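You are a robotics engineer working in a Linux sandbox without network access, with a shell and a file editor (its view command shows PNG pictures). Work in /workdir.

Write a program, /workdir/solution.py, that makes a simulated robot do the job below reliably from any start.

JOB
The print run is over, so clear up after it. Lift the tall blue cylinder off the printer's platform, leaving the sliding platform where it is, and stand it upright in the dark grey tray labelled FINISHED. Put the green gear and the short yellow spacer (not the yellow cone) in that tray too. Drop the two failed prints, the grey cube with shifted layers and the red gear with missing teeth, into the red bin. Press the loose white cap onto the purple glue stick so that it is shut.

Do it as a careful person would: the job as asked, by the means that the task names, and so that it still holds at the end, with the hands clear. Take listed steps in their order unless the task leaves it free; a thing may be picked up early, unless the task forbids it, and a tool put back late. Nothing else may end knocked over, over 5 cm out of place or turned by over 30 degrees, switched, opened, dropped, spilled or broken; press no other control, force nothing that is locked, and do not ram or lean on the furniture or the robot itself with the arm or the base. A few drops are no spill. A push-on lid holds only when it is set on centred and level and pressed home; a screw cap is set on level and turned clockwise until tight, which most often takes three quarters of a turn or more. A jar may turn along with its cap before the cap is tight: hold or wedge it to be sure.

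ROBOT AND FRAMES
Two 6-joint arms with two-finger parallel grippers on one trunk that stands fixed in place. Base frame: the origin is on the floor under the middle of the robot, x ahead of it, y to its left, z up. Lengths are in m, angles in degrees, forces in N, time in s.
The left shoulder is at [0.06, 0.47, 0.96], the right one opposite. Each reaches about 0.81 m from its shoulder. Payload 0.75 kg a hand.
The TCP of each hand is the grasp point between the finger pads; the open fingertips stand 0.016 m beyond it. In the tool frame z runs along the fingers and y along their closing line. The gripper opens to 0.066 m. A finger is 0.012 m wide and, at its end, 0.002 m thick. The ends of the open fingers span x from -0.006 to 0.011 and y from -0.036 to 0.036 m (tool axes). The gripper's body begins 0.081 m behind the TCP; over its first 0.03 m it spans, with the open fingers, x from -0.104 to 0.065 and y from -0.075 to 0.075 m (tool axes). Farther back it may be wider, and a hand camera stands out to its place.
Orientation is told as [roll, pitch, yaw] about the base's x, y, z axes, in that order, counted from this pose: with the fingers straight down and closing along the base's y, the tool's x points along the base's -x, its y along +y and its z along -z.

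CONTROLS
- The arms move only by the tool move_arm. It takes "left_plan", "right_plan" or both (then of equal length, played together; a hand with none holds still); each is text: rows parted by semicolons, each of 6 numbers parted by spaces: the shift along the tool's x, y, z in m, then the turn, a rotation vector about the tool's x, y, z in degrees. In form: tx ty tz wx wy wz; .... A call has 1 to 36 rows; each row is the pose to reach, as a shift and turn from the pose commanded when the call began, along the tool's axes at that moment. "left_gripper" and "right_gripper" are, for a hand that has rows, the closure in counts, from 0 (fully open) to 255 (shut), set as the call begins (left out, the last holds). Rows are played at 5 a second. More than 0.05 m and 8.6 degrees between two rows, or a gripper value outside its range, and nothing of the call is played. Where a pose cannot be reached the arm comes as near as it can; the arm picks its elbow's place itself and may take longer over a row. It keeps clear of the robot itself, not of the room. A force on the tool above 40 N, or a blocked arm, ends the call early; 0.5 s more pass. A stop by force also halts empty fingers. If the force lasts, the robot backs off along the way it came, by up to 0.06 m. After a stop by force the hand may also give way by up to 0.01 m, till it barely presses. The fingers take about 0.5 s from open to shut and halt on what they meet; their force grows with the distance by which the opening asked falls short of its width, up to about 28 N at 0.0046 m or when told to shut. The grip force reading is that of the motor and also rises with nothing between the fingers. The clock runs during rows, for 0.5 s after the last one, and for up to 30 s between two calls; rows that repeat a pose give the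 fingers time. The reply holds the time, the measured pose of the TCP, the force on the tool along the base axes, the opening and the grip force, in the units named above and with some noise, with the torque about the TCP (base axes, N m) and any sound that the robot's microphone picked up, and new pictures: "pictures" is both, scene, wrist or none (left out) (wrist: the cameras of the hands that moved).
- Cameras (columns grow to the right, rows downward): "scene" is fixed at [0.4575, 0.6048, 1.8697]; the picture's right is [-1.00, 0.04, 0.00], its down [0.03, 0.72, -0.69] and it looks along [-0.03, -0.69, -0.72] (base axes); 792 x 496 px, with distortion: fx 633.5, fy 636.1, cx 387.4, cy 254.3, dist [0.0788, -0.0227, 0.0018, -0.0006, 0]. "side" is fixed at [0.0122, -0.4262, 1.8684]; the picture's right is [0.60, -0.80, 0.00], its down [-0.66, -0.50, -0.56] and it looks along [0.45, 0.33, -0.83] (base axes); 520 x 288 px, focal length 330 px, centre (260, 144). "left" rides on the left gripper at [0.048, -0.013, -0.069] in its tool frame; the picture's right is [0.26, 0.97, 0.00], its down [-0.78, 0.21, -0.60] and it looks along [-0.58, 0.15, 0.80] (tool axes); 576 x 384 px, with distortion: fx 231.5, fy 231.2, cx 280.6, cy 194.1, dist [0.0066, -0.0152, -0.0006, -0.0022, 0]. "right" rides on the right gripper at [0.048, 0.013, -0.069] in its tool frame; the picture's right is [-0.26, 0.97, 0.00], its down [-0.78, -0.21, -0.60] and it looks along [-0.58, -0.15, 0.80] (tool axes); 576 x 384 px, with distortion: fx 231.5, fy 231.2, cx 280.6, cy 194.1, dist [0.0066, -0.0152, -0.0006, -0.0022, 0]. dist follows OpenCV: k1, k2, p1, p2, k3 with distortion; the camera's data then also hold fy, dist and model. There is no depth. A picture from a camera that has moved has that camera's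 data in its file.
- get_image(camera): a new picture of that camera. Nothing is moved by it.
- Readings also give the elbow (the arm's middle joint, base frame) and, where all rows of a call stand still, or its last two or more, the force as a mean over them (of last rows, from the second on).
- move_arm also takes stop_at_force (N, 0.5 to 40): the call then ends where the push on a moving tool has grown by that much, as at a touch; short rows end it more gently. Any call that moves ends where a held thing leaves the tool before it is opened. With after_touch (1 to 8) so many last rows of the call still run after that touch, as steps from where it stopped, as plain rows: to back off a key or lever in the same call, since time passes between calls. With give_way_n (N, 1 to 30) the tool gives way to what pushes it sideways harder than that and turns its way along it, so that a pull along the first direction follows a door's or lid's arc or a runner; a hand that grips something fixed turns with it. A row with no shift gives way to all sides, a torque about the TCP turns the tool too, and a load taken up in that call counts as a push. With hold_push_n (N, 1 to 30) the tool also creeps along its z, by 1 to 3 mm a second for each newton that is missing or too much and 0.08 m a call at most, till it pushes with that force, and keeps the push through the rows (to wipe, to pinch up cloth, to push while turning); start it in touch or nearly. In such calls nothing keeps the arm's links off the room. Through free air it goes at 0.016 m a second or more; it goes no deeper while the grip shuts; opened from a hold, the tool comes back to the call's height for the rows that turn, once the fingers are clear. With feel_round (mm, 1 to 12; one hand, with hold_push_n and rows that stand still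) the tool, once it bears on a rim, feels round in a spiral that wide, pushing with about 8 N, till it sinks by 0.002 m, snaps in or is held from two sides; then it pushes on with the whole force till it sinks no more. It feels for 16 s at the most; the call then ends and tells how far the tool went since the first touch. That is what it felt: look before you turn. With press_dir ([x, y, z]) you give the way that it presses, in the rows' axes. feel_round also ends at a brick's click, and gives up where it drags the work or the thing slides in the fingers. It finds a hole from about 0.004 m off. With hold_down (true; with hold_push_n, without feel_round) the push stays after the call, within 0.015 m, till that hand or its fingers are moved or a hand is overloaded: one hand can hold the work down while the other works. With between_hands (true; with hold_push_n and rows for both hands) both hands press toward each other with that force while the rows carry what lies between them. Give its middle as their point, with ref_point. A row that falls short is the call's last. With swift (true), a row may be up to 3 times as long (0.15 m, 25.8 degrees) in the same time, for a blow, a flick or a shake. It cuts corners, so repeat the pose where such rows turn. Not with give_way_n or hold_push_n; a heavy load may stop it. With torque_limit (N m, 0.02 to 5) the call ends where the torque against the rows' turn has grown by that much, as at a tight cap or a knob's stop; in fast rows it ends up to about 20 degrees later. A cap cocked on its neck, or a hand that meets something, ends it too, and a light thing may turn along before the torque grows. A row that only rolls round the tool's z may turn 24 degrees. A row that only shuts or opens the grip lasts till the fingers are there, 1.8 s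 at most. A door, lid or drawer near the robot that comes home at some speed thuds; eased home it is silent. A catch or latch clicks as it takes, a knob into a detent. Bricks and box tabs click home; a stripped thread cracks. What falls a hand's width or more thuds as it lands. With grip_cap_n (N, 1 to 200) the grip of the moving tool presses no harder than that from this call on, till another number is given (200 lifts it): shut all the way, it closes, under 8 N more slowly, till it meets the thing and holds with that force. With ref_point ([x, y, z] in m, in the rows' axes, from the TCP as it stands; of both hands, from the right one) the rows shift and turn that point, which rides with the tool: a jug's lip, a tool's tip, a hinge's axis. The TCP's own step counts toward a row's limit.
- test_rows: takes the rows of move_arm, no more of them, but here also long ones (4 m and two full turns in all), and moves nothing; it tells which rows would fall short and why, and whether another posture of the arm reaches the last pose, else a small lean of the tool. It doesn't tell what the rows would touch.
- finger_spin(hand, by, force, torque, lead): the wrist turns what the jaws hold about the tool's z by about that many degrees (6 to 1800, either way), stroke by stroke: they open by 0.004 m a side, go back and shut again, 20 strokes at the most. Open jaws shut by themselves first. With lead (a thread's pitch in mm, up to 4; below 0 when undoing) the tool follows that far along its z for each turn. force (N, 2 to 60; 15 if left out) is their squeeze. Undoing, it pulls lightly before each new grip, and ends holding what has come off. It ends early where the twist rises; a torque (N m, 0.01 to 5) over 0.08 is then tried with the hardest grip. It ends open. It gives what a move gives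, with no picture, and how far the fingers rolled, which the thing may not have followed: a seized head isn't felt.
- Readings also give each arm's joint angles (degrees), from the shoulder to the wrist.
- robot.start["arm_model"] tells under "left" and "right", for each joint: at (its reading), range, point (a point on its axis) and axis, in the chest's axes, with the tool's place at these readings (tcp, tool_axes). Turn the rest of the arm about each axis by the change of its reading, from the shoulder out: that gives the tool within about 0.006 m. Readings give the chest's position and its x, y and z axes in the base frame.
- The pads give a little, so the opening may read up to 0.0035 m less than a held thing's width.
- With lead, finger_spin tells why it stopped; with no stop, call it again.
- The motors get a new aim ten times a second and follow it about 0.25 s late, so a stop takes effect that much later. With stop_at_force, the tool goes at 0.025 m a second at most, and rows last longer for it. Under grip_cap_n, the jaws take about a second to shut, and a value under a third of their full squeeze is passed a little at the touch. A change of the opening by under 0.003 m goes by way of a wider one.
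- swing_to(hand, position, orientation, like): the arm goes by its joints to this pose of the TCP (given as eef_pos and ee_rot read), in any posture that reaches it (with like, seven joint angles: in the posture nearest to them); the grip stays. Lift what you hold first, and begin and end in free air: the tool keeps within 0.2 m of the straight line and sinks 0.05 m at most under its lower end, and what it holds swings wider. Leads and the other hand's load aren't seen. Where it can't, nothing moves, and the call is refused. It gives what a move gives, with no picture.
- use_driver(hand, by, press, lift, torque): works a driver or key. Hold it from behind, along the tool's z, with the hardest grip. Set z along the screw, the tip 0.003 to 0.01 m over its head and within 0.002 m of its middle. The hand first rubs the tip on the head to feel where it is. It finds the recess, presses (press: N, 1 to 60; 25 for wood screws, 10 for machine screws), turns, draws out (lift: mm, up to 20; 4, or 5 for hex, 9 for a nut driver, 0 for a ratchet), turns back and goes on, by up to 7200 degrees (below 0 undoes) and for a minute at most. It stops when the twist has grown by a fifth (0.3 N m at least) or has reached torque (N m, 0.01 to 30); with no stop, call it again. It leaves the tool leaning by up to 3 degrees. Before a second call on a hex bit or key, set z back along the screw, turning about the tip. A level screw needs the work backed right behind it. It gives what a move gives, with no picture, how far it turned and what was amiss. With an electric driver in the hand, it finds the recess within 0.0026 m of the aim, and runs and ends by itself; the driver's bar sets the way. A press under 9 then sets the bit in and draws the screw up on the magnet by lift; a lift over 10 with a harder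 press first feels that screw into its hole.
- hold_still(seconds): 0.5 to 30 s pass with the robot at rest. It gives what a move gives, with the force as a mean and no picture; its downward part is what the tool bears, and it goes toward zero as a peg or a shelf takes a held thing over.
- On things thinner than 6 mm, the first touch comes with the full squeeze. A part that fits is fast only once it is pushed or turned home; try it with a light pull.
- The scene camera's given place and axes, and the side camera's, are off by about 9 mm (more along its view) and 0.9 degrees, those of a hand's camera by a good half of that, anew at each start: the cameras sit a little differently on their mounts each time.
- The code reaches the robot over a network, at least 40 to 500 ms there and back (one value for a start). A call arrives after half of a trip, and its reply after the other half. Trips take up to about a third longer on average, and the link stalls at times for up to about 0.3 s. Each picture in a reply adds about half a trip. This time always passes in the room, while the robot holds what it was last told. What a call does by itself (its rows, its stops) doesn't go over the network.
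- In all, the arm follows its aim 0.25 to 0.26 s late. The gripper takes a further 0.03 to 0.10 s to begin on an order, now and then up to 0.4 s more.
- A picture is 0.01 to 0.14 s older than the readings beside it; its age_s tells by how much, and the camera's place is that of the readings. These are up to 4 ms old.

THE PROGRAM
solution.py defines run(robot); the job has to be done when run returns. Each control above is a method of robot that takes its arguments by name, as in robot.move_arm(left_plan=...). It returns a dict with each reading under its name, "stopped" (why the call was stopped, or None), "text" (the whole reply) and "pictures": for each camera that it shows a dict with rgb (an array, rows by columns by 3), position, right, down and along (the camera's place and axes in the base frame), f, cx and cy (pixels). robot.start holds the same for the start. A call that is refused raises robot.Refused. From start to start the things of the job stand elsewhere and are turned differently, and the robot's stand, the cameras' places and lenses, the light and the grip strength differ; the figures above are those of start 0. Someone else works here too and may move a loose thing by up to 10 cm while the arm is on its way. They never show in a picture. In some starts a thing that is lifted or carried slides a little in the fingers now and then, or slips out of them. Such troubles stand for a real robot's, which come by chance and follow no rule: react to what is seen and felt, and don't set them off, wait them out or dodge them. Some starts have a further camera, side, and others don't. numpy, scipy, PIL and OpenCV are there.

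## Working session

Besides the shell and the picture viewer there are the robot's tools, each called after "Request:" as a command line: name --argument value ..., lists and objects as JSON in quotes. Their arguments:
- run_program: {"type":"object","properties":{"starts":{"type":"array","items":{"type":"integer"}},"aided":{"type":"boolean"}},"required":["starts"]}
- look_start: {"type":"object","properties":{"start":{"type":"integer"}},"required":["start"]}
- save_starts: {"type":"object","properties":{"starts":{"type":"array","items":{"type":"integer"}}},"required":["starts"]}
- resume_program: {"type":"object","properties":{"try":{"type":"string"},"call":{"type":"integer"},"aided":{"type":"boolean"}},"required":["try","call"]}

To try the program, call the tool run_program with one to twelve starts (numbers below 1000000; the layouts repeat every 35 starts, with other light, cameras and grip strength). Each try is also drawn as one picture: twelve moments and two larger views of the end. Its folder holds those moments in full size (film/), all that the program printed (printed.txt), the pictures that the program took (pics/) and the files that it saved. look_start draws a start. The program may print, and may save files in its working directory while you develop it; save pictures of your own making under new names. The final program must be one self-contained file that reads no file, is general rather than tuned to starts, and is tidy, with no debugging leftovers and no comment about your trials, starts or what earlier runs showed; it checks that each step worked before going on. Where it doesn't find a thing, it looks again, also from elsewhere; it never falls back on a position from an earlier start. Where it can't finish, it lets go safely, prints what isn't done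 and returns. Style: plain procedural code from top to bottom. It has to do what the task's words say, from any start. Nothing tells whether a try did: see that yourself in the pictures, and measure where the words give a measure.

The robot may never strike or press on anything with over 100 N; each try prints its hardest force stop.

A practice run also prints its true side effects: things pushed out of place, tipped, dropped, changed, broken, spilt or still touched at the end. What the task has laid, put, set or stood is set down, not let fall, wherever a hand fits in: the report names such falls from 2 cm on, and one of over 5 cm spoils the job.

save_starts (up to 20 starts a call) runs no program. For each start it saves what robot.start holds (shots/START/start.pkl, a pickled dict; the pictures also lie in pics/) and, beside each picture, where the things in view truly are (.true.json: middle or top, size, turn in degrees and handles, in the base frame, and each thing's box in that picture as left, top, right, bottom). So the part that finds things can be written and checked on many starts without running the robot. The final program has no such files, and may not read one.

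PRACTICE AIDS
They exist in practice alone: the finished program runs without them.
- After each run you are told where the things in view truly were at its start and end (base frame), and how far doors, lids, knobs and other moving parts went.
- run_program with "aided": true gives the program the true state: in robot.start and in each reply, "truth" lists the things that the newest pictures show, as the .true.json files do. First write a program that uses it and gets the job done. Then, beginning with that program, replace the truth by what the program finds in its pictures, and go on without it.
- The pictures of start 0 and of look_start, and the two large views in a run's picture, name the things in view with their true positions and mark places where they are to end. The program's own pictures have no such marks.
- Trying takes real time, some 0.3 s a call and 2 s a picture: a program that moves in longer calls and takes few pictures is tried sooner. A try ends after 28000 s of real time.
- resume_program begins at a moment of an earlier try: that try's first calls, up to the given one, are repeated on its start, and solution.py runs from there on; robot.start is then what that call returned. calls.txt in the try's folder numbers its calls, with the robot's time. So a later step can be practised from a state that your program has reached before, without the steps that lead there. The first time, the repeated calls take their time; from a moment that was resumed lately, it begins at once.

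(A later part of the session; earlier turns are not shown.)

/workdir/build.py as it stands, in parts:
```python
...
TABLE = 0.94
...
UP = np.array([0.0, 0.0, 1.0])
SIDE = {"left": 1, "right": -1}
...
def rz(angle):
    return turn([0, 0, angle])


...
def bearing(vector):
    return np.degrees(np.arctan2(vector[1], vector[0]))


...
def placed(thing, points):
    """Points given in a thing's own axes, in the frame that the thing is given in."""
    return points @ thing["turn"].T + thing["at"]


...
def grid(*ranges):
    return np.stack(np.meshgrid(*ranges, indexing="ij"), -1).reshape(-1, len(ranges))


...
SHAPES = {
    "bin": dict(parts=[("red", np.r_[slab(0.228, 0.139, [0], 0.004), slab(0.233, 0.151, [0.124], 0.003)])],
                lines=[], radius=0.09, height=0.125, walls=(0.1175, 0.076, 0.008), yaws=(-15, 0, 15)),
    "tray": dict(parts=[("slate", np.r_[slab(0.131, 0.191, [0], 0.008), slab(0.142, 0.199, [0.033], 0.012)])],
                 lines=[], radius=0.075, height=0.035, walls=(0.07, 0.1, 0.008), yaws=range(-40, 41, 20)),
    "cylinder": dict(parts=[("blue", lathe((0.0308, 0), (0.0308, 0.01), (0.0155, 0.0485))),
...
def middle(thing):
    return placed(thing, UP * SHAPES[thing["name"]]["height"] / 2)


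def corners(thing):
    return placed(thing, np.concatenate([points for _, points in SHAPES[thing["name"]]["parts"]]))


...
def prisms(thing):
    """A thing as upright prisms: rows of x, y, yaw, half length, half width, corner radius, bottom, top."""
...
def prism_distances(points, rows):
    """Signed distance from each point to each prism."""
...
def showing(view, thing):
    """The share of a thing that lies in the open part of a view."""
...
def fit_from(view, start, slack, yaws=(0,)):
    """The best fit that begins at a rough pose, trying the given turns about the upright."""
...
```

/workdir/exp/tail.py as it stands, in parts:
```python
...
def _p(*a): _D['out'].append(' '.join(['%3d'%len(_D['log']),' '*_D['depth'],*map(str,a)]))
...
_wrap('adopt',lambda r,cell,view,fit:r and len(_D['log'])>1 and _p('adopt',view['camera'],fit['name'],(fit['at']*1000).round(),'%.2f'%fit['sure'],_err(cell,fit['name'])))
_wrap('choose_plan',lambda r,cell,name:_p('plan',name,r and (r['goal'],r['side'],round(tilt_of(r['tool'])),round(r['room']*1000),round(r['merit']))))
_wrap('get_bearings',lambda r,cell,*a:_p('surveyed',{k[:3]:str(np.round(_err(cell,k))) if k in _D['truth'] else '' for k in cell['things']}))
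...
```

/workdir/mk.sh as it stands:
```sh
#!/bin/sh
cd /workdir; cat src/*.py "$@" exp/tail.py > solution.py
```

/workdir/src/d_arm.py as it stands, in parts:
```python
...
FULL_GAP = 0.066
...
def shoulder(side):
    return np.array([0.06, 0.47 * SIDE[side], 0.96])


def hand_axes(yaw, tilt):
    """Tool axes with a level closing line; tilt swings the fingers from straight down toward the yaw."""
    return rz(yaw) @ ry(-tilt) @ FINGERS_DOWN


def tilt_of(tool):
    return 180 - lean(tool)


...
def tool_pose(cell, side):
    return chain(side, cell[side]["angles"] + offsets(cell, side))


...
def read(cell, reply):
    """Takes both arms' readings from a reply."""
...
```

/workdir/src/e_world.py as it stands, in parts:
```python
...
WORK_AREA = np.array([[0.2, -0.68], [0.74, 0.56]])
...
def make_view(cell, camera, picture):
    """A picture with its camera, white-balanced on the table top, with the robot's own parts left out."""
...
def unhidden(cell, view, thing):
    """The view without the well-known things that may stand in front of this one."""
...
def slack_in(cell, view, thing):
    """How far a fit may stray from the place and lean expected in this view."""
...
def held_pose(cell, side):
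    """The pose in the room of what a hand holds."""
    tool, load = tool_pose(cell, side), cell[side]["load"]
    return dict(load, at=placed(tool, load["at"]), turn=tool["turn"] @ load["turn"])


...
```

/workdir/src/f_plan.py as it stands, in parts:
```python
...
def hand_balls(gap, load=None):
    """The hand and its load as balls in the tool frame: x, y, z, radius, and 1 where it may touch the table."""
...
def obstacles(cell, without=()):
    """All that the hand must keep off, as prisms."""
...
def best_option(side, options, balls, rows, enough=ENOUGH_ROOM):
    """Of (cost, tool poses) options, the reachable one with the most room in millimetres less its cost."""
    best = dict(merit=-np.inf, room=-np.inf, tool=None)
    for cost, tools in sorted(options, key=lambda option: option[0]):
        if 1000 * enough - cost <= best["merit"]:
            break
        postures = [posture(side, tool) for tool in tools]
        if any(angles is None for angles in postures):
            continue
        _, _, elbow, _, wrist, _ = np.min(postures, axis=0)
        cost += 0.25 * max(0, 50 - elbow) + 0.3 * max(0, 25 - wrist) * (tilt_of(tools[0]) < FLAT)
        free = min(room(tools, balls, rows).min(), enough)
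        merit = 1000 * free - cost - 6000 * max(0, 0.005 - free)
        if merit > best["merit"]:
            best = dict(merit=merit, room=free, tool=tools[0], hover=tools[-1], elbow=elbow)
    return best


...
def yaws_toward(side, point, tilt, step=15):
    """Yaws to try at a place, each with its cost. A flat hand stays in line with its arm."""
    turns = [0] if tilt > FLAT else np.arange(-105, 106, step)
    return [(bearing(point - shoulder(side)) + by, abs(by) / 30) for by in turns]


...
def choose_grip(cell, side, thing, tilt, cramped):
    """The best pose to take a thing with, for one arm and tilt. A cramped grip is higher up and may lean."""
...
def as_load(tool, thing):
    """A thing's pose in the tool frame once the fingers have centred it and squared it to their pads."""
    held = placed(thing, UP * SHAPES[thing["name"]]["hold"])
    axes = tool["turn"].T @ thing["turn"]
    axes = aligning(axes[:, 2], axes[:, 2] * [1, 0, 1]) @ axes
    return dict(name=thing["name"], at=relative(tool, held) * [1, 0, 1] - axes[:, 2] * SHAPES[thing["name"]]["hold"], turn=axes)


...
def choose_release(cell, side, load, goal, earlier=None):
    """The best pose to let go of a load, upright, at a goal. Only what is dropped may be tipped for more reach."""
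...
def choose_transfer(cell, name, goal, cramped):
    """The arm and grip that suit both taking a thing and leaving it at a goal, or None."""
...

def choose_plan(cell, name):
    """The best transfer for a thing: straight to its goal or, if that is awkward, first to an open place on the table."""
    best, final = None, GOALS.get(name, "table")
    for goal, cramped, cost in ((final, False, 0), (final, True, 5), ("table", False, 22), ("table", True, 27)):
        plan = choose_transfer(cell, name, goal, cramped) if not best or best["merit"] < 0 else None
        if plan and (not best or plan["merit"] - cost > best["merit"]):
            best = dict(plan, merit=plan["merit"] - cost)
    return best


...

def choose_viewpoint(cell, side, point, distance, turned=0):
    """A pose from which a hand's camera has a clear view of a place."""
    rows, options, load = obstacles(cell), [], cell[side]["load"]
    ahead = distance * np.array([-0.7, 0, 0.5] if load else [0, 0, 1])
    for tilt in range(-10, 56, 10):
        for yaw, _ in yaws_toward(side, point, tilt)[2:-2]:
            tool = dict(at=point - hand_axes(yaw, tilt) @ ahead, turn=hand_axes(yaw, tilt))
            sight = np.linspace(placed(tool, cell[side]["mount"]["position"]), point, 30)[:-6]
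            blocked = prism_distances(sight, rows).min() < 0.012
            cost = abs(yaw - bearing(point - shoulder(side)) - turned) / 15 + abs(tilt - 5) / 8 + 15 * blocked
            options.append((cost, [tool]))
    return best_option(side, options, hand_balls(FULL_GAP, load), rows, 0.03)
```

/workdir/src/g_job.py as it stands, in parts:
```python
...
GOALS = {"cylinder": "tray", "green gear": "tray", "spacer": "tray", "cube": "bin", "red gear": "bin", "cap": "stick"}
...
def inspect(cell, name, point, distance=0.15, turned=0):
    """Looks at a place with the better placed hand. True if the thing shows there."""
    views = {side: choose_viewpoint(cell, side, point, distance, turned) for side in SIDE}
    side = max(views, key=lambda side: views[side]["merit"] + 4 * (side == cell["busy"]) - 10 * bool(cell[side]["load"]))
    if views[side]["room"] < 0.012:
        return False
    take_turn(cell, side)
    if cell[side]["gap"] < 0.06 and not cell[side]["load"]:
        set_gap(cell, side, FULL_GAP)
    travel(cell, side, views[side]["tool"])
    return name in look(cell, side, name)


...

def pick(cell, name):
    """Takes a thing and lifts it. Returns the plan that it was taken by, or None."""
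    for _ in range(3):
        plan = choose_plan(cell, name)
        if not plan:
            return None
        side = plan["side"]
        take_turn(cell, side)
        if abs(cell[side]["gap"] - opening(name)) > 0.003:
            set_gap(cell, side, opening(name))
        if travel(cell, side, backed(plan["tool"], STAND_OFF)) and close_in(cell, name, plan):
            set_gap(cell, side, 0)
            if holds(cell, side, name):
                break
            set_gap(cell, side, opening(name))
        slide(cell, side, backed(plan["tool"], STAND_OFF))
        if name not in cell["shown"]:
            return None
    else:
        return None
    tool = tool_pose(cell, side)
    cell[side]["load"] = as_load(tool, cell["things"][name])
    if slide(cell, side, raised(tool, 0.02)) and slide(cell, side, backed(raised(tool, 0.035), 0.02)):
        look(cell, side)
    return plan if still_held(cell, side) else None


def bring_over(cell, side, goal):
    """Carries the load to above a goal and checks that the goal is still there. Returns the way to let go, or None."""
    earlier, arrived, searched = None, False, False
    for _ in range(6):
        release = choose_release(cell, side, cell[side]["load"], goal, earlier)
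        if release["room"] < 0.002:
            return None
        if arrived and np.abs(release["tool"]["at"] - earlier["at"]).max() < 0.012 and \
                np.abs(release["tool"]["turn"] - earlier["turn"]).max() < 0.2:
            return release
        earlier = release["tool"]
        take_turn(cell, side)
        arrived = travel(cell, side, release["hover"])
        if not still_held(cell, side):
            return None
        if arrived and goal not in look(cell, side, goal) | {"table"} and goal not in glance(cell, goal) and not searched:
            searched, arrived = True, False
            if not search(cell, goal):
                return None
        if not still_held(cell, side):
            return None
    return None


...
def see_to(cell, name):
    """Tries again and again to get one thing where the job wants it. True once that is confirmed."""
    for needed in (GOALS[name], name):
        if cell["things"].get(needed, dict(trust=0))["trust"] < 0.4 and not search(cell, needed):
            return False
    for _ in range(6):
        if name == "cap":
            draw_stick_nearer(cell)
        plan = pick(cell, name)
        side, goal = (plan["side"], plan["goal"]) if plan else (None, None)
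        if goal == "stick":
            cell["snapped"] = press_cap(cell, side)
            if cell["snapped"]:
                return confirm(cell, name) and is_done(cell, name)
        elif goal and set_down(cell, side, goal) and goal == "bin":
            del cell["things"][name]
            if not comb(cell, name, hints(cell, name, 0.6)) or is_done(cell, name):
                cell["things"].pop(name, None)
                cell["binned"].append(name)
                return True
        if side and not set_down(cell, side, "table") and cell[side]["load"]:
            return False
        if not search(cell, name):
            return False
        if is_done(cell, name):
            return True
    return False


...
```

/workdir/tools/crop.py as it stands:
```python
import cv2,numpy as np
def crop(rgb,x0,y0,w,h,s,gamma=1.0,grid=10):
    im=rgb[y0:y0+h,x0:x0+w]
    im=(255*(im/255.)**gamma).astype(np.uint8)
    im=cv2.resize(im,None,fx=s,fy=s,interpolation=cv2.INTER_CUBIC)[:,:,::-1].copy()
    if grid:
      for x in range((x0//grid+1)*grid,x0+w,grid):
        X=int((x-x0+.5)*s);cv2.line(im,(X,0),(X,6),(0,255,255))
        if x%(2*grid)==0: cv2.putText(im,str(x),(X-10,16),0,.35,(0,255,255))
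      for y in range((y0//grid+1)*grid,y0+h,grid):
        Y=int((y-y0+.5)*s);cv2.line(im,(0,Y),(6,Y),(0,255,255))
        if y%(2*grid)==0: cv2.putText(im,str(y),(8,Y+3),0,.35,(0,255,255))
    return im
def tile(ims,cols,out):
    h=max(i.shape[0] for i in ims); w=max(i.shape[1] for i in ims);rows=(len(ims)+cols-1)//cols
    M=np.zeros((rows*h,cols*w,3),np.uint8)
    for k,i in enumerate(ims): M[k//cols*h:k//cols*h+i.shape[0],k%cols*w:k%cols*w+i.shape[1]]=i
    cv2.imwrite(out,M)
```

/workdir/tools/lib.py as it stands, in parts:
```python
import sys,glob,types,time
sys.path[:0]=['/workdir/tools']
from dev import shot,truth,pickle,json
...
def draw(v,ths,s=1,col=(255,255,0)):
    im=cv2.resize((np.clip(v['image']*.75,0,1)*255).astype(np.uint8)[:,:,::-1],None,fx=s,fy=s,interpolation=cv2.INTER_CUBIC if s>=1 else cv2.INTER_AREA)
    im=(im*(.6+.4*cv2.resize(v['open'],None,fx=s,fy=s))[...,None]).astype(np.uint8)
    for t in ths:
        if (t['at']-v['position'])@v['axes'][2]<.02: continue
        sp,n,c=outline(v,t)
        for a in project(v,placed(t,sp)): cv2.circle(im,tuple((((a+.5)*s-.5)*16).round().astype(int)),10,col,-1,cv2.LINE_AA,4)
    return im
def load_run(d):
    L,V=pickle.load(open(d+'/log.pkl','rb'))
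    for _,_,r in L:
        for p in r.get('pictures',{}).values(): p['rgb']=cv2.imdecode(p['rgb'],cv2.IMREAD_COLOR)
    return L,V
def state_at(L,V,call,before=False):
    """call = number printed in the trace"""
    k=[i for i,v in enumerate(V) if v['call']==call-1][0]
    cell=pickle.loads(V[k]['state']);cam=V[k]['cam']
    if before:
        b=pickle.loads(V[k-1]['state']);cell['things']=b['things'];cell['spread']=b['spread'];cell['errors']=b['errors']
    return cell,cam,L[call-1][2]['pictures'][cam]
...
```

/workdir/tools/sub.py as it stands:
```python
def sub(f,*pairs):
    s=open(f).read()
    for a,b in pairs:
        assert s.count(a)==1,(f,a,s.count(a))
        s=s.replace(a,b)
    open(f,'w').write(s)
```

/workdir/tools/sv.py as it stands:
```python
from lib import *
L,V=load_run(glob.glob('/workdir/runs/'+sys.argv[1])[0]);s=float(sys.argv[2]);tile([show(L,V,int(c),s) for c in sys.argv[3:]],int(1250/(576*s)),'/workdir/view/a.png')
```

```bash
cd /workdir && python3 tools/sv.py 013_start32 0.7 9 25 26 29 31 36 49 56 60 && cat src/c_vision.py
```

```text
# ---------------------------------------------------------------- fitting things to one picture

# Hue range, least saturation, most saturation and least brightness, with the table taken as white.
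COLOURS = {
    "green": (95, 150, 0.16, 2.0, 0.08),
    "red": (-16, 11, 0.33, 2.0, 0.10),
    "yellow": (38, 68, 0.28, 2.0, 0.20),
    "purple": (248, 300, 0.28, 2.0, 0.10),
    "blue": (192, 217, 0.42, 2.0, 0.12),
    "slate": (195, 228, 0.14, 0.56, 0.12),
}


def lens(picture):
    return dict(f=picture["f"], fy=picture.get("fy", picture["f"]), cx=picture["cx"], cy=picture["cy"],
                dist=picture.get("dist", np.zeros(5)))


def project(view, points):
    """Pixel places of points."""
    q = (points - view["position"]) @ view["axes"].T
    depth = np.maximum(q[..., 2], 0.002)
    x, y = np.clip(q[..., 0] / depth, -9, 9), np.clip(q[..., 1] / depth, -9, 9)
    k1, k2, p1, p2, k3 = view["dist"]
    rr = np.minimum(x * x + y * y, 2.6)
    gain = 1 + rr * (k1 + rr * (k2 + rr * k3))
    u = x * gain + 2 * p1 * x * y + p2 * (rr + 2 * x * x)
    v = y * gain + 2 * p2 * x * y + p1 * (rr + 2 * y * y)
    return np.stack([view["cx"] + view["f"] * u, view["cy"] + view["fy"] * v], -1)


def sample(image, uv):
    """Values of an image at pixel places; zero outside it."""
    places = np.asarray(uv, np.float32).reshape(-1, uv.shape[-2], 2)
    return cv2.remap(image, places, None, cv2.INTER_LINEAR).reshape(uv.shape[:-1] + image.shape[2:])


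def masked(view, point_sets):
    """The view with the convex outline of each set of points, and a rim round it, left out."""
    still_open = view["open"].copy()
    for points in point_sets:
        if ((points - view["position"]) @ view["axes"][2]).max() > 0.01:
            hull = cv2.convexHull(np.rint(project(view, points)).astype(np.int32))
            cv2.fillConvexPoly(still_open, hull, 0)
            cv2.polylines(still_open, [hull], True, 0, 5)
    return dict(view, open=still_open)


def table_white(view, rgb, before):
    """The colour of the table top in a picture, or the colour from before if too little of it shows."""
    table = grid(np.arange(0.22, 0.7, 0.006), np.arange(-0.55, 0.6, 0.006), [TABLE])
    pixels = sample(rgb, project(view, table)[None])[0]
    pixels = pixels[(pixels.min(1) > 0.62 * pixels.max(1)) & (pixels.min(1) > 90) & (pixels[:, 0] > pixels[:, 2])]
    if len(pixels) < 200:
        return before
    pixels = pixels[pixels.sum(1) >= np.percentile(pixels.sum(1), 25)]
    unclipped = pixels[pixels.max(1) < 245]
    tint = np.median(unclipped if len(unclipped) > 50 else pixels, axis=0)
    return tint * np.median(pixels[:, 1]) / tint[1]


def colour_map(view, colour):
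    """How well each pixel matches a colour, from 0 to 1."""
    if colour not in view["maps"]:
        hue, saturation, value = view["hsv"].transpose(2, 0, 1)
        if colour in COLOURS:
            low, high, least, most, dark = COLOURS[colour]
            off = np.abs((hue - (low + high) / 2 + 180) % 360 - 180)
            match = ramp(-off, (low - high) / 2, 6) * ramp(saturation, least, 0.1) * ramp(-saturation, -most, 0.1)
            match *= ramp(value, dark, 0.06)
        elif colour == "black":
            match = ramp(-value, -0.4, 0.2)
        else:
            match = ramp(-saturation, -0.27, 0.1) * ramp(value, 0.45 if colour == "white" else 0.2, 0.1)
        view["maps"][colour] = match.astype(np.float32)
    return view["maps"][colour]


def inside(hull, uv):
    """Which pixel places lie inside a convex outline."""
    along = np.roll(hull, -1, 0) - hull
    outward = along[:, ::-1] * [1, -1]
    return (uv @ outward.T <= (hull * outward).sum(1)).all(-1)


def outline(view, thing, most=70):
    """Sample points along a thing's edges in a view: their places on the thing, outward normals and colours."""
    shape = SHAPES[thing["name"]]
    pieces = shape["parts"] + [("line", points) for points in shape["lines"]]
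    hulls = []
    for _, points in pieces:
        uv = project(view, placed(thing, points))
        order = cv2.convexHull(uv.astype(np.float32), returnPoints=False)[:, 0]
        hulls.append((uv[order], points[order]))
    longest = max(cv2.arcLength(uv.astype(np.float32), True) for uv, _ in hulls)
    spots, normals, colours = [], [], []
    for index, (uv, points) in enumerate(hulls):
        along = np.roll(uv, -1, 0) - uv
        lengths = np.linalg.norm(along, axis=1) + 1e-9
        ends = np.cumsum(lengths)
        stations = np.arange(0, ends[-1], max(longest / most, 1.5))
        k = np.searchsorted(ends, stations)
        share = (1 - (ends[k] - stations) / lengths[k])[:, None]
        here = uv[k] + share * along[k]
        normal = along[k, ::-1] * [1, -1] / lengths[k, None]
        covered = np.zeros(len(k), bool)
        for other in range(len(shape["parts"])):
            if other != index:
                covered |= inside(hulls[other][0], here + normal)
        keep = ~covered
        if pieces[index][0] == "line":
            ray = view["position"] - placed(thing, points.mean(0))
            keep = covered & (ray @ thing["turn"][:, 2] > 0.1 * np.linalg.norm(ray))
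        spots.append((points[k] + share * (np.roll(points, -1, 0)[k] - points[k]))[keep])
        normals.append(normal[keep])
        colours += [pieces[index][0]] * keep.sum()
    return np.concatenate(spots), np.concatenate(normals), np.array(colours)


def showing(view, thing):
    """The share of a thing that lies in the open part of a view."""
    points = corners(thing)
    ahead = (points - view["position"]) @ view["axes"][2] > 0.015
    if ahead.mean() < 0.9:
        return 0.0
    return float((sample(view["open"], project(view, placed(thing, outline(view, thing, 30)[0]))[None]) > 0.99).mean())


def edge_profiles(view, uv, normals, colours, reach):
    """Edge strength along each normal, counted only where the part's own colour ends (red may lie before red)."""
    steps = np.arange(-reach - 2, reach + 2.01, 0.5)
    path = uv[:, None] + steps[:, None] * normals[:, None]
    across = normals[:, None, ::-1] * [1, -1]
    values = sum(sample(view["image"], path + k * across) for k in (-1, 0, 1)) / 3
    change = values[:, 5:-3] - values[:, 3:-5]
    strength = np.linalg.norm(change, axis=2) / (values[:, 4:-4].mean(2) + 0.3)
    for colour in set(colours) - {"line"}:
        rows = colours == colour
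        match = sample(colour_map(view, colour), path[rows])
        if colour in COLOURS:
            beyond = match[:, 8:] * (1 - match[:, -1:] if colour == "red" else 1)
            strength[rows] *= np.clip(1.5 * (match[:, :-8] - beyond), 0, 1)
        else:
            strength[rows] *= match[:, :-8]
    return steps[4:-4], strength * (sample(view["open"], path[:, 4:-4]) > 0.99)


def find_edges(view, thing, reach):
    """For each outline point: how far out the picture's edge lies, how clear it is and whether it counts."""
    spots, normals, colours = outline(view, thing)
    uv = project(view, placed(thing, spots))
    steps, strength = edge_profiles(view, uv, normals, colours, reach)
    peaks = (strength[:, 1:-1] >= strength[:, :-2]) & (strength[:, 1:-1] > strength[:, 2:])
    merit = peaks * np.sqrt(strength[:, 1:-1]) * np.exp(-(steps[1:-1] / reach) ** 2)
    rows, k = np.arange(len(uv)), merit.argmax(1) + 1
    before, peak, after = strength[rows, k - 1], strength[rows, k], strength[rows, k + 1]
    offset = steps[k] + 0.25 * np.clip((before - after) / np.minimum(before - 2 * peak + after, -1e-9), -1, 1)
    clear = (merit.max(1) > 0) * ramp(peak, 0.025, 0.03)
    counts = sample(view["open"], uv[None])[0] > 0.99
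    teeth = SHAPES[thing["name"]].get("teeth")
    if teeth:
        rim = colours != "line"
        reached = np.where(clear[rim] > 0.5, offset[rim], -99)
        tips = maximum_filter1d(reached, 2 * int(round(rim.sum() / teeth / 2)) + 1, mode="wrap")
        counts[rim] &= reached >= tips - 0.4
    return spots, normals, colours, offset, clear, counts


def edge_slopes(view, points, normals):
    """Pixels that each edge point moves along its normal for a metre along each axis."""
    moved = project(view, points + 1e-4 * np.eye(3)[:, None]) - project(view, points)
    return (moved * normals).sum(2).T / 1e-4


def pixel_radius(view, thing):
    return SHAPES[thing["name"]]["radius"] * view["f"] / max((middle(thing) - view["position"]) @ view["axes"][2], 0.03)


def vote(view, thing, slack):
    """Slides and scales the outline to where most edges agree; returns that agreement and the moved thing."""
    spots, normals, colours = outline(view, thing, 40)
    points = placed(thing, spots)
    ray = middle(thing) - view["position"]
    pixel = np.linalg.norm(ray) / view["f"] * max(ray @ view["axes"][2] / np.linalg.norm(ray), 0.1) ** 1.5
    reach = int(np.clip(min(0.7 * pixel_radius(view, thing), 2 * max(slack[:3]) / pixel), 4, 28))
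    steps, strength = edge_profiles(view, project(view, points), normals, colours, reach + 4)
    strength = cv2.GaussianBlur(np.sqrt(np.minimum(strength, 0.16)), (0, 0), sigmaX=1 + reach / 8, sigmaY=0.01)
    first = np.cross(view["axes"][1], ray)
    first /= np.linalg.norm(first)
    across = np.linspace(-reach, reach, min(2 * reach + 1, 21)) * pixel
    on_level = slack[2] < 0.002
    shifts = grid(across, across, [0] if on_level else np.linspace(-0.15, 0.15, 11))
    shifts = shifts @ [first, np.cross(ray, first) / np.linalg.norm(ray), ray]
    if on_level:
        shifts -= shifts[:, 2:] * ray / min(ray[2], -0.01)
    k = np.rint((shifts @ edge_slopes(view, points, normals).T - steps[0]) * 2).astype(int)
    agreement = np.pad(strength, ((0, 0), (1, 1)))[np.arange(len(spots)), np.clip(k + 1, 0, len(steps) + 1)].mean(1)
    agreement = (agreement + 1e-6) / (1 + 0.03 * ((shifts / slack[:3]) ** 2).sum(1))
    best = agreement.argmax()
    return agreement[best], dict(thing, at=thing["at"] + shifts[best])


def refine(view, thing, slack, expected):
    """Fits a thing's pose to the edges. Slack is how far each of its six pose values may be from the expected.

    The fit also tells what the edges alone say: "free" is the change they ask for, "doubt" its covariance.
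    """
    prior = np.diag(1 / np.r_[slack, 0.5 if "teeth" in SHAPES[thing["name"]] else 0.25] ** 2)
    widest = float(np.clip(0.2 * pixel_radius(view, thing), 2.5, 10))
    for reach in np.rint(2 * np.geomspace(widest, 2, 5)) / 2:
        spots, normals, colours, offset, clear, counts = find_edges(view, thing, reach)
        points = placed(thing, spots)
        slopes = edge_slopes(view, points, normals)
        rows = np.c_[slopes, np.radians(np.cross(points - thing["at"], slopes)), colours != "line"]
        away = np.r_[thing["at"] - expected["at"], turn_vector(thing["turn"] @ expected["turn"].T), 0]
        change = np.zeros(7)
        for _ in range(4):
            weight = counts * clear / (1 + ((offset - rows @ change) / (reach / 3)) ** 2) ** 2
            evidence = rows.T @ (rows * weight[:, None])
            change = np.linalg.solve(evidence + prior, rows.T @ (weight * offset) - prior @ away)
        thing = nudged(thing, change[:6])
    misses = offset - rows @ change
    agrees = counts * clear * np.exp(-(misses / max(0.9, 0.02 * pixel_radius(view, thing))) ** 2 / 2)
    doubt = np.linalg.inv(evidence + np.diag(np.r_[[25] * 3, [0.001] * 3, prior[6, 6]]))
    free = doubt @ (rows.T @ (weight * misses) - np.r_[np.zeros(6), prior[6, 6] * change[6]])
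    return dict(thing, support=agrees.sum() / max(counts.sum(), 8), free=free[:6], doubt=doubt[:6, :6])


def plain_likeness(view, thing):
    """Whether a colourless thing is an even patch on bare table: bluer than it, and bright (cap) or dull (cube)."""
    centre = project(view, middle(thing))
    rim = project(view, placed(thing, outline(view, thing, 40)[0]))
    top = SHAPES[thing["name"]]["parts"][-1][1]
    top = top[top[:, 2] == top[:, 2].max()]
    face = project(view, placed(thing, np.concatenate([top.mean(0) + k * (top - top.mean(0)) for k in (0.3, 0.6)])))[None]
    ring = np.concatenate([centre + k * (rim - centre) for k in (1.5, 2)])[None]
    plain = (sample(view["open"], ring) > 0.99) & (np.max([sample(colour_map(view, c), ring) for c in COLOURS], axis=0) < 0.5)
    _, saturation, value = sample(view["hsv"], ring)[plain].T
    face = np.log(sample(view["image"], face)[sample(view["open"], face) > 0.99] + 0.01)
    table = np.log(sample(view["image"], ring)[plain][(saturation < 0.3) & (value > 0.25)] + 0.01)
    if len(face) < 8 or len(table) < 10:
        return 0.0
    level = np.median(face[:, 1])
    brighter = level - np.median(table[:, 1])
    even = ramp(-np.percentile(np.abs(face[:, 1] - level), 60), -0.06, 0.07)
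    own, other = (np.median(colour[:, 2:] - colour[:, :2], axis=0) for colour in (face, table))
    if thing["name"] == "cap":
        shade = even * ramp(brighter, 0.06, 0.1) * ramp(level, -0.22, 0.15) * ramp(-other[0], -0.09, 0.05)
    else:
        shade = (0.75 + 0.25 * even) * ramp(-abs(level + 0.45), -0.47, 0.1) * ramp(own[0], 0.04, 0.06)
        shade *= 1 if pixel_radius(view, thing) > 10 else ramp(-brighter, -0.35, 0.2)
    return shade * ramp(own[0] - other[0], 0.05, 0.04) * ramp(own[1] - other[1], 0.04, 0.03) * ramp(len(table) / plain.sum(), 0.6, 0.2)


def likeness(view, thing):
    """How sure it is, from 0 to 1, that the fitted outline shows this very thing."""
    sure = thing["support"] * ramp(showing(view, thing), 0.35, 0.3)
    colour, points = SHAPES[thing["name"]]["parts"][0]
    if sure == 0 or colour not in COLOURS:
        return float(sure and sure * plain_likeness(view, thing))
    uv = project(view, placed(thing, points.mean(0) + 0.7 * (points - points.mean(0))))[None]
    filled = sample(colour_map(view, colour) * view["open"], uv).sum() / (sample(view["open"], uv).sum() + 1)
    return float(sure * ramp(filled, 0.5, 0.4))


def seeds(view, name, low, high, level):
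    """Likely places of a thing within a rectangle, best first."""
    shape = SHAPES[name]
    step, pad = max(0.002, shape["radius"] / 8), 3 * shape["radius"]
    xs, ys = (np.arange(low[k] - pad, high[k] + pad, step) for k in (0, 1))
    points = grid(xs, ys, [level + 0.55 * shape["height"]]).reshape(len(xs), len(ys), 3)
    uv = project(view, points)
    colour = shape["parts"][0][0]
    match = sample(colour_map(view, colour) * view["open"], uv)
    size = 0.55 * shape["radius"] / step
    near, far = (cv2.GaussianBlur(match, (0, 0), k * size) for k in (1, 2.5))
    response = near - 0.7 * far - 0.1
    if colour not in COLOURS:
        tint = sample(np.log((view["image"][..., 2] + 0.03) / (view["image"][..., 0] + 0.03)), uv) * match
        inner, outer = (cv2.GaussianBlur(tint, (0, 0), k * size) for k in (1, 2.5))
        response = (inner / (near + 0.01) - outer / (far + 0.01)) * ramp(near, 0.6, 0.4) - 0.004
    wanted = ((points[..., :2] >= low) & (points[..., :2] <= high)).all(-1)
    wanted &= (points - view["position"]) @ view["axes"][2] > 0.04
    peaks = (response >= maximum_filter(response, int(3 * size) | 1)) & (response > 0) & wanted
    return [np.r_[point[:2], level] for point in points[peaks][np.argsort(-response[peaks])]]


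def fit_from(view, start, slack, yaws=(0,)):
    """The best fit that begins at a rough pose, trying the given turns about the upright."""
    tries = sorted((vote(view, dict(start, turn=rz(yaw) @ start["turn"]), slack) for yaw in yaws), key=lambda t: -t[0])
    fits = []
    for _, thing in tries[:3]:
        fit = refine(view, vote(view, thing, slack)[1], slack, dict(thing, at=start["at"]))
        fits.append(dict(fit, sure=likeness(view, fit)))
    return max(fits, key=lambda fit: fit["sure"])
```

View /workdir/view/a.png

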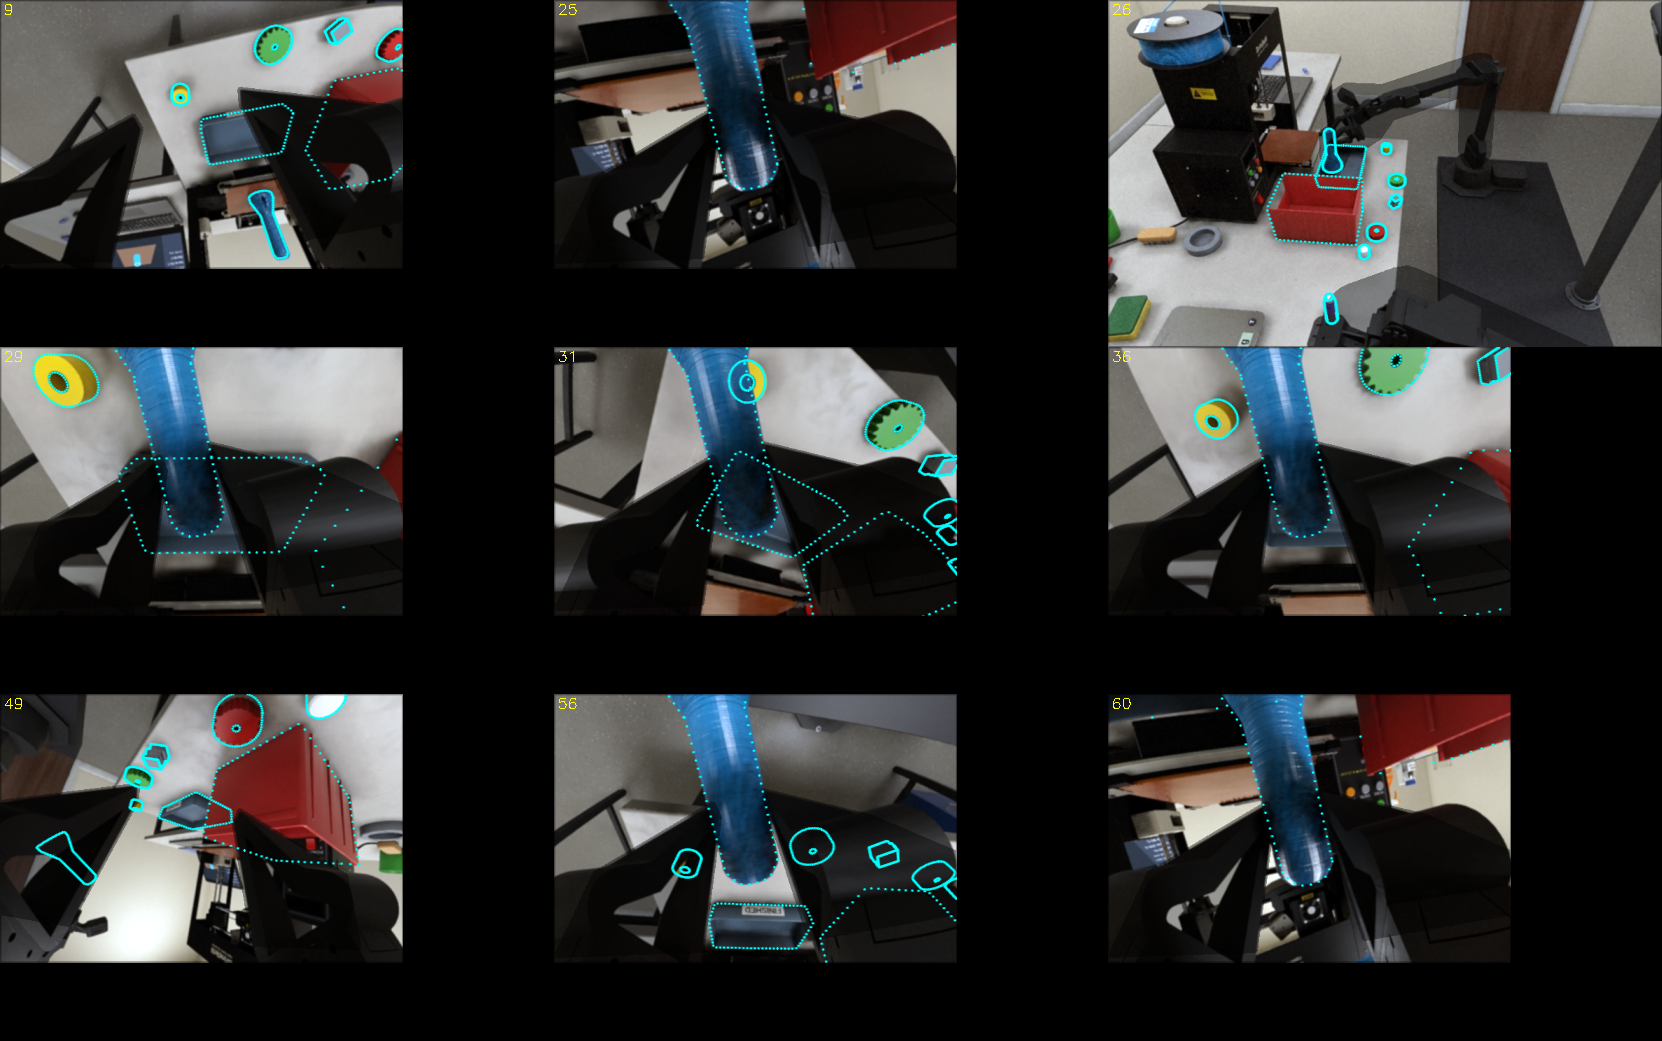

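```bash
cd /workdir && cat > tools/t32.py <<'EOF'
from lib import *
L,V=load_run('/workdir/runs/013_start32')
c0,_,_=state_at(L,V,52);c1,_,_=state_at(L,V,54)
tray=dict(name='tray',at=np.array([.51,-.35,TABLE]),turn=np.eye(3))
a,b=c0['right']['angles'],c1['right']['angles']
for s in np.linspace(0,1,9):
    c0['right']['angles']=a+(b-a)*s
    p=corners(held_pose(c0,'right'))
    print('%.2f'%s,'cyl-tray mm %.0f'%(1000*prism_distances(p,prisms(tray)).min()),'low',p[:,2].min().round(3))
print(L[52][2]['text'][:600])
EOF
python3 tools/t32.py; grep -h "## moved" runs/*/trace.txt | sed 's/.*## moved //' | awk '{print}' | python3 -c "
import sys,re,collections
C=collections.defaultdict(list)
for l in sys.stdin:
    m=re.match(r'([a-z ]+) \[(.*)\]',l);v=[float(x) for x in m[2].split()];d=sum(x*x for x in v)**.5
    if d>25:C[m[1]].append(round(d))
print(dict(C))"
```

```text
0.00 cyl-tray mm 52 low 0.95
0.12 cyl-tray mm 56 low 0.954
0.25 cyl-tray mm 45 low 0.957
0.38 cyl-tray mm 34 low 0.96
0.50 cyl-tray mm 24 low 0.961
0.62 cyl-tray mm 7 low 0.962
0.75 cyl-tray mm -3 low 0.962
0.88 cyl-tray mm -4 low 0.961
1.00 cyl-tray mm -4 low 0.96
clock: 91.2
left_eef_pos: [0.2894, 0.4673, 1.1698]
left_ee_rot: [-1.2, -7.7, 2.3]
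left_wrist_force: [5.9, -0.4, 3.0]
left_mean force: [6.58, -0.15, 4.32]
left_wrist_torque: [-0.05, -0.26, -0.02]
left_finger_gap: 0.0659
left_grasp_force: 0.0
left_joint angles: [-0.1, -25.7, 0.0, 93.9, 0.9, 104.1, 2.3]
left_elbow: [-0.0159, 0.4699, 1.2559]
right_eef_pos: [0.4966, -0.2759, 1.0406]
right_ee_rot: [-2.4, 2.1, 61.7]
right_wrist_force: [-22.9, -12.6, -10.8]
right_mean force: [-21.47, -10.62, -10.85]
right_wrist_torque: [0.25, -0.29, -0.01]
right_finger_gap: 0.0312
right_grasp_force: 32.4
right_joint a
{'green gear': [52, 31, 88, 75, 86, 59, 67], 'spacer': [51, 49, 76], 'cube': [92, 57], 'tray': [45]}
```

```bash
cd /workdir && cp -r src old/src_v3 && cat tools/sub.py && cat > tools/t32.py <<'EOF'
from lib import *
L,V=load_run('/workdir/runs/013_start32')
cell,cam,pic=state_at(L,V,92)
for goal,cr in (('tray',False),('tray',True),('table',False)):
    p=choose_transfer(cell,'spacer',goal,cr);print(goal,cr,p and (p['side'],round(tilt_of(p['tool'])),p['room'],p['merit']))
th=cell['things']['spacer']
for tilt in range(0,56,10):
    g=choose_grip(cell,'right',th,tilt,False)
    if g['tool']:
        r=choose_release(cell,'right',as_load(g['tool'],th),'tray');print(tilt,round(g['merit']),round(r['room']*1000,1),round(r['merit']),r['tool'] and r['tool']['at'])
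cell,cam,pic=state_at(L,V,26)
v=make_view(cell,cam,pic);t=cell['things']['tray'];cl=unhidden(cell,v,t);print('showing',showing(cl,t),t['trust'],fit_from(cl,t,slack_in(cell,v,t))['support'])
cell,cam,pic=state_at(L,V,29);v=make_view(cell,cam,pic);tool=tool_pose(cell,'right');ims=[]
for a in ([-.15,.7,1],[-.15,-.7,1],[-.35,.75,1],[0,-.7,1]):
    ths=[dict(name='tray',at=placed(tool,np.array(a)*.25),turn=rz(0)),dict(name='stick',at=placed(tool,np.array(a)*.17)-.04*UP,turn=rz(0))]
    ims.append(draw(v,ths,.55))
tile(ims,4,'/workdir/view/a.png')
EOF
python3 tools/t32.py
```

```text
def sub(f,*pairs):
    s=open(f).read()
    for a,b in pairs:
        assert s.count(a)==1,(f,a,s.count(a))
        s=s.replace(a,b)
    open(f,'w').write(s)
tray False None
tray True None
table False ('right', 50, 0.014, np.float64(16.436330116419597))
0 14 -5.2 -72 [ 0.555 -0.384  0.964]
10 14 -2.2 -50 [ 0.553 -0.373  0.964]
20 14 -1.6 -47 [ 0.552 -0.384  0.965]
30 14 -1.0 -44 [ 0.551 -0.405  0.965]
40 14 -0.0 -38 [ 0.549 -0.354  0.965]
50 13 -2.7 -55 [ 0.548 -0.383  0.965]
showing 0.1935483870967742 0.8962437721643721 0.7695591305914462
```

View /workdir/view/a.png

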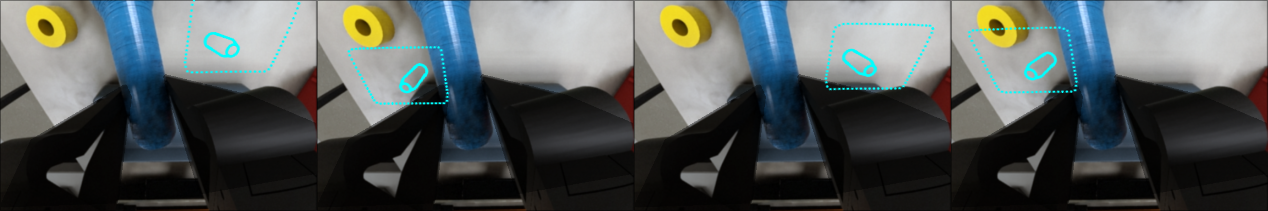

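```bash
cd /workdir && cat > /tmp/e.py <<'EOF'
import sys;sys.path.insert(0,'/workdir/tools')
from sub import sub
s=open('src/f_plan.py').read()
a=s.index('def choose_viewpoint')
s=s[:a]+'''def choose_viewpoint(cell, side, point, distance, turned=0):
    """A pose with a clear view of a place, past what the hand holds and higher than anything that is lost."""
    rows, options, load = obstacles(cell), [], cell[side]["load"]
    lost = [SHAPES[name]["height"] for name in SHAPES if name not in cell["things"] and name not in cell["binned"]]
    layer = [*WORK_AREA.mean(0), 0, *np.ptp(WORK_AREA, axis=0), 0, TABLE, TABLE + max(lost, default=0)]
    for ahead in np.array([[-0.2, -0.72, 1], [-0.2, 0.72, 1]] if load else [[0, 0, 1]]):
        for farther, tilt in grid([0, 0.05, 0.1], range(-10, 56, 10)):
            for yaw, _ in yaws_toward(side, point, tilt)[2:-2]:
                tool = dict(at=point - hand_axes(yaw, tilt) @ ahead * (distance + farther), turn=hand_axes(yaw, tilt))
                sight = np.linspace(placed(tool, cell[side]["mount"]["position"]), point, 30)[:-6]
                blocked = prism_distances(sight, rows).min() < 0.012
                awry = abs(yaw - bearing(point - shoulder(side)) - turned) / 15 + abs(tilt - 5) / 8
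                options.append((awry + 15 * blocked + 160 * farther, [tool]))
    return best_option(side, options, hand_balls(FULL_GAP, load), np.r_[rows, [layer]], 0.03)
'''
open('src/f_plan.py','w').write(s)
sub('src/f_plan.py',
 ('def choose_plan(cell, name):','def choose_plan(cell, name, tries):'),
 ('''    best, final = None, GOALS.get(name, "table")
    for goal, cramped, cost in ((final, False, 0), (final, True, 5), ("table", False, 22), ("table", True, 27)):
''','''    best, final, detour = None, GOALS.get(name, "table"), 22 + 10 * tries
    for goal, cramped, cost in ((final, False, 0), (final, True, 5), ("table", False, detour), ("table", True, detour + 5)):
'''),
 ('hover=tools[-1], elbow=elbow)','hover=tools[-1])'))
sub('src/g_job.py',
 ('def pick(cell, name):','def pick(cell, name, tries=0):'),
 ('plan = choose_plan(cell, name)','plan = choose_plan(cell, name, tries)'),
 ('''    for _ in range(6):
        if name == "cap":''','''    for tries in range(6):
        if name == "cap":'''),
 ('''        plan = pick(cell, name)
        side, goal''','''        plan = pick(cell, name, tries)
        side, goal'''),
 ('''    views = {side: choose_viewpoint(cell, side, point, distance, turned) for side in SIDE}
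''','''    distance += 0.05 * ("walls" in SHAPES[name])
    views = {side: choose_viewpoint(cell, side, point, distance, turned) for side in SIDE}
'''))
sub('exp/tail.py',('lambda r,cell,name:_p(\'plan\'','lambda r,cell,name,*a:_p(\'plan\''))
EOF
python3 /tmp/e.py && grep -n "elbow" src/*.py | cut -c1-140; cat > tools/t32.py <<'EOF'
from lib import *
L,V=load_run('/workdir/runs/013_start32')
cell,cam,pic=state_at(L,V,27)
for d,tu in ((.2,0),(.27,30)):
  for s in SIDE:
    t=time.time();v=choose_viewpoint(cell,s,middle(cell['things']['tray']),d,tu);print(s,v['room'],v['merit'],v['tool'] and (v['tool']['at'],tilt_of(v['tool'])),time.time()-t)
cell['things'].pop('tray');cell['things'].pop('bin')
for p in ([.36,.05,TABLE],[.56,-.15,TABLE],[.56,-.35,TABLE]):
  for s in SIDE:
    v=choose_viewpoint(cell,s,np.array(p),.2);print(s,v['room'],v['merit'],v['tool'] and (v['tool']['at'],tilt_of(v['tool'])))
EOF
python3 tools/t32.py; sed -i 's/choose_plan(cell,\(\w*\))/choose_plan(cell,\1,0)/' tools/tplan.py; ./mk.sh
```

```text
src/d_arm.py:41:    """Joint angles for a tool pose with the elbow up, or None where the arm does not reach it."""
src/e_world.py:82:    root, elbow, wrist = tool["joints"][[0, 2, 3]]
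src/e_world.py:85:    return [np.r_[root + ball, elbow + ball], np.r_[elbow + ball, wrist + ball], np.r_[wrist + ball, placed(tool, body)],
src/f_plan.py:67:        _, _, elbow, _, wrist, _ = np.min(postures, axis=0)
src/f_plan.py:68:        cost += 0.25 * max(0, 50 - elbow) + 0.3 * max(0, 25 - wrist) * (tilt_of(tools[0]) < FLAT)
left -inf -inf None 0.023778676986694336
right 0.03 29.375 (array([ 0.406, -0.231,  1.147]), np.float64(10.000000000000028)) 0.044184207916259766
left -inf -inf None 0.02346062660217285
right 0.03 29.375 (array([ 0.306, -0.283,  1.214]), np.float64(10.000000000000028)) 0.04519915580749512
left 0.03 28.125 (array([0.32 , 0.106, 1.128]), np.float64(19.99999999999997))
right 0.03 11.125 (array([ 0.11 , -0.048,  1.201]), np.float64(19.99999999999997))
left 0.03 11.037411323293945 (array([ 0.459, -0.025,  1.132]), np.float64(40.0))
right 0.03 11.125 (array([ 0.293, -0.122,  1.201]), np.float64(19.99999999999997))
left -inf -inf None
right 0.03 17.375 (array([ 0.373, -0.347,  1.19 ]), np.float64(0.0))
```

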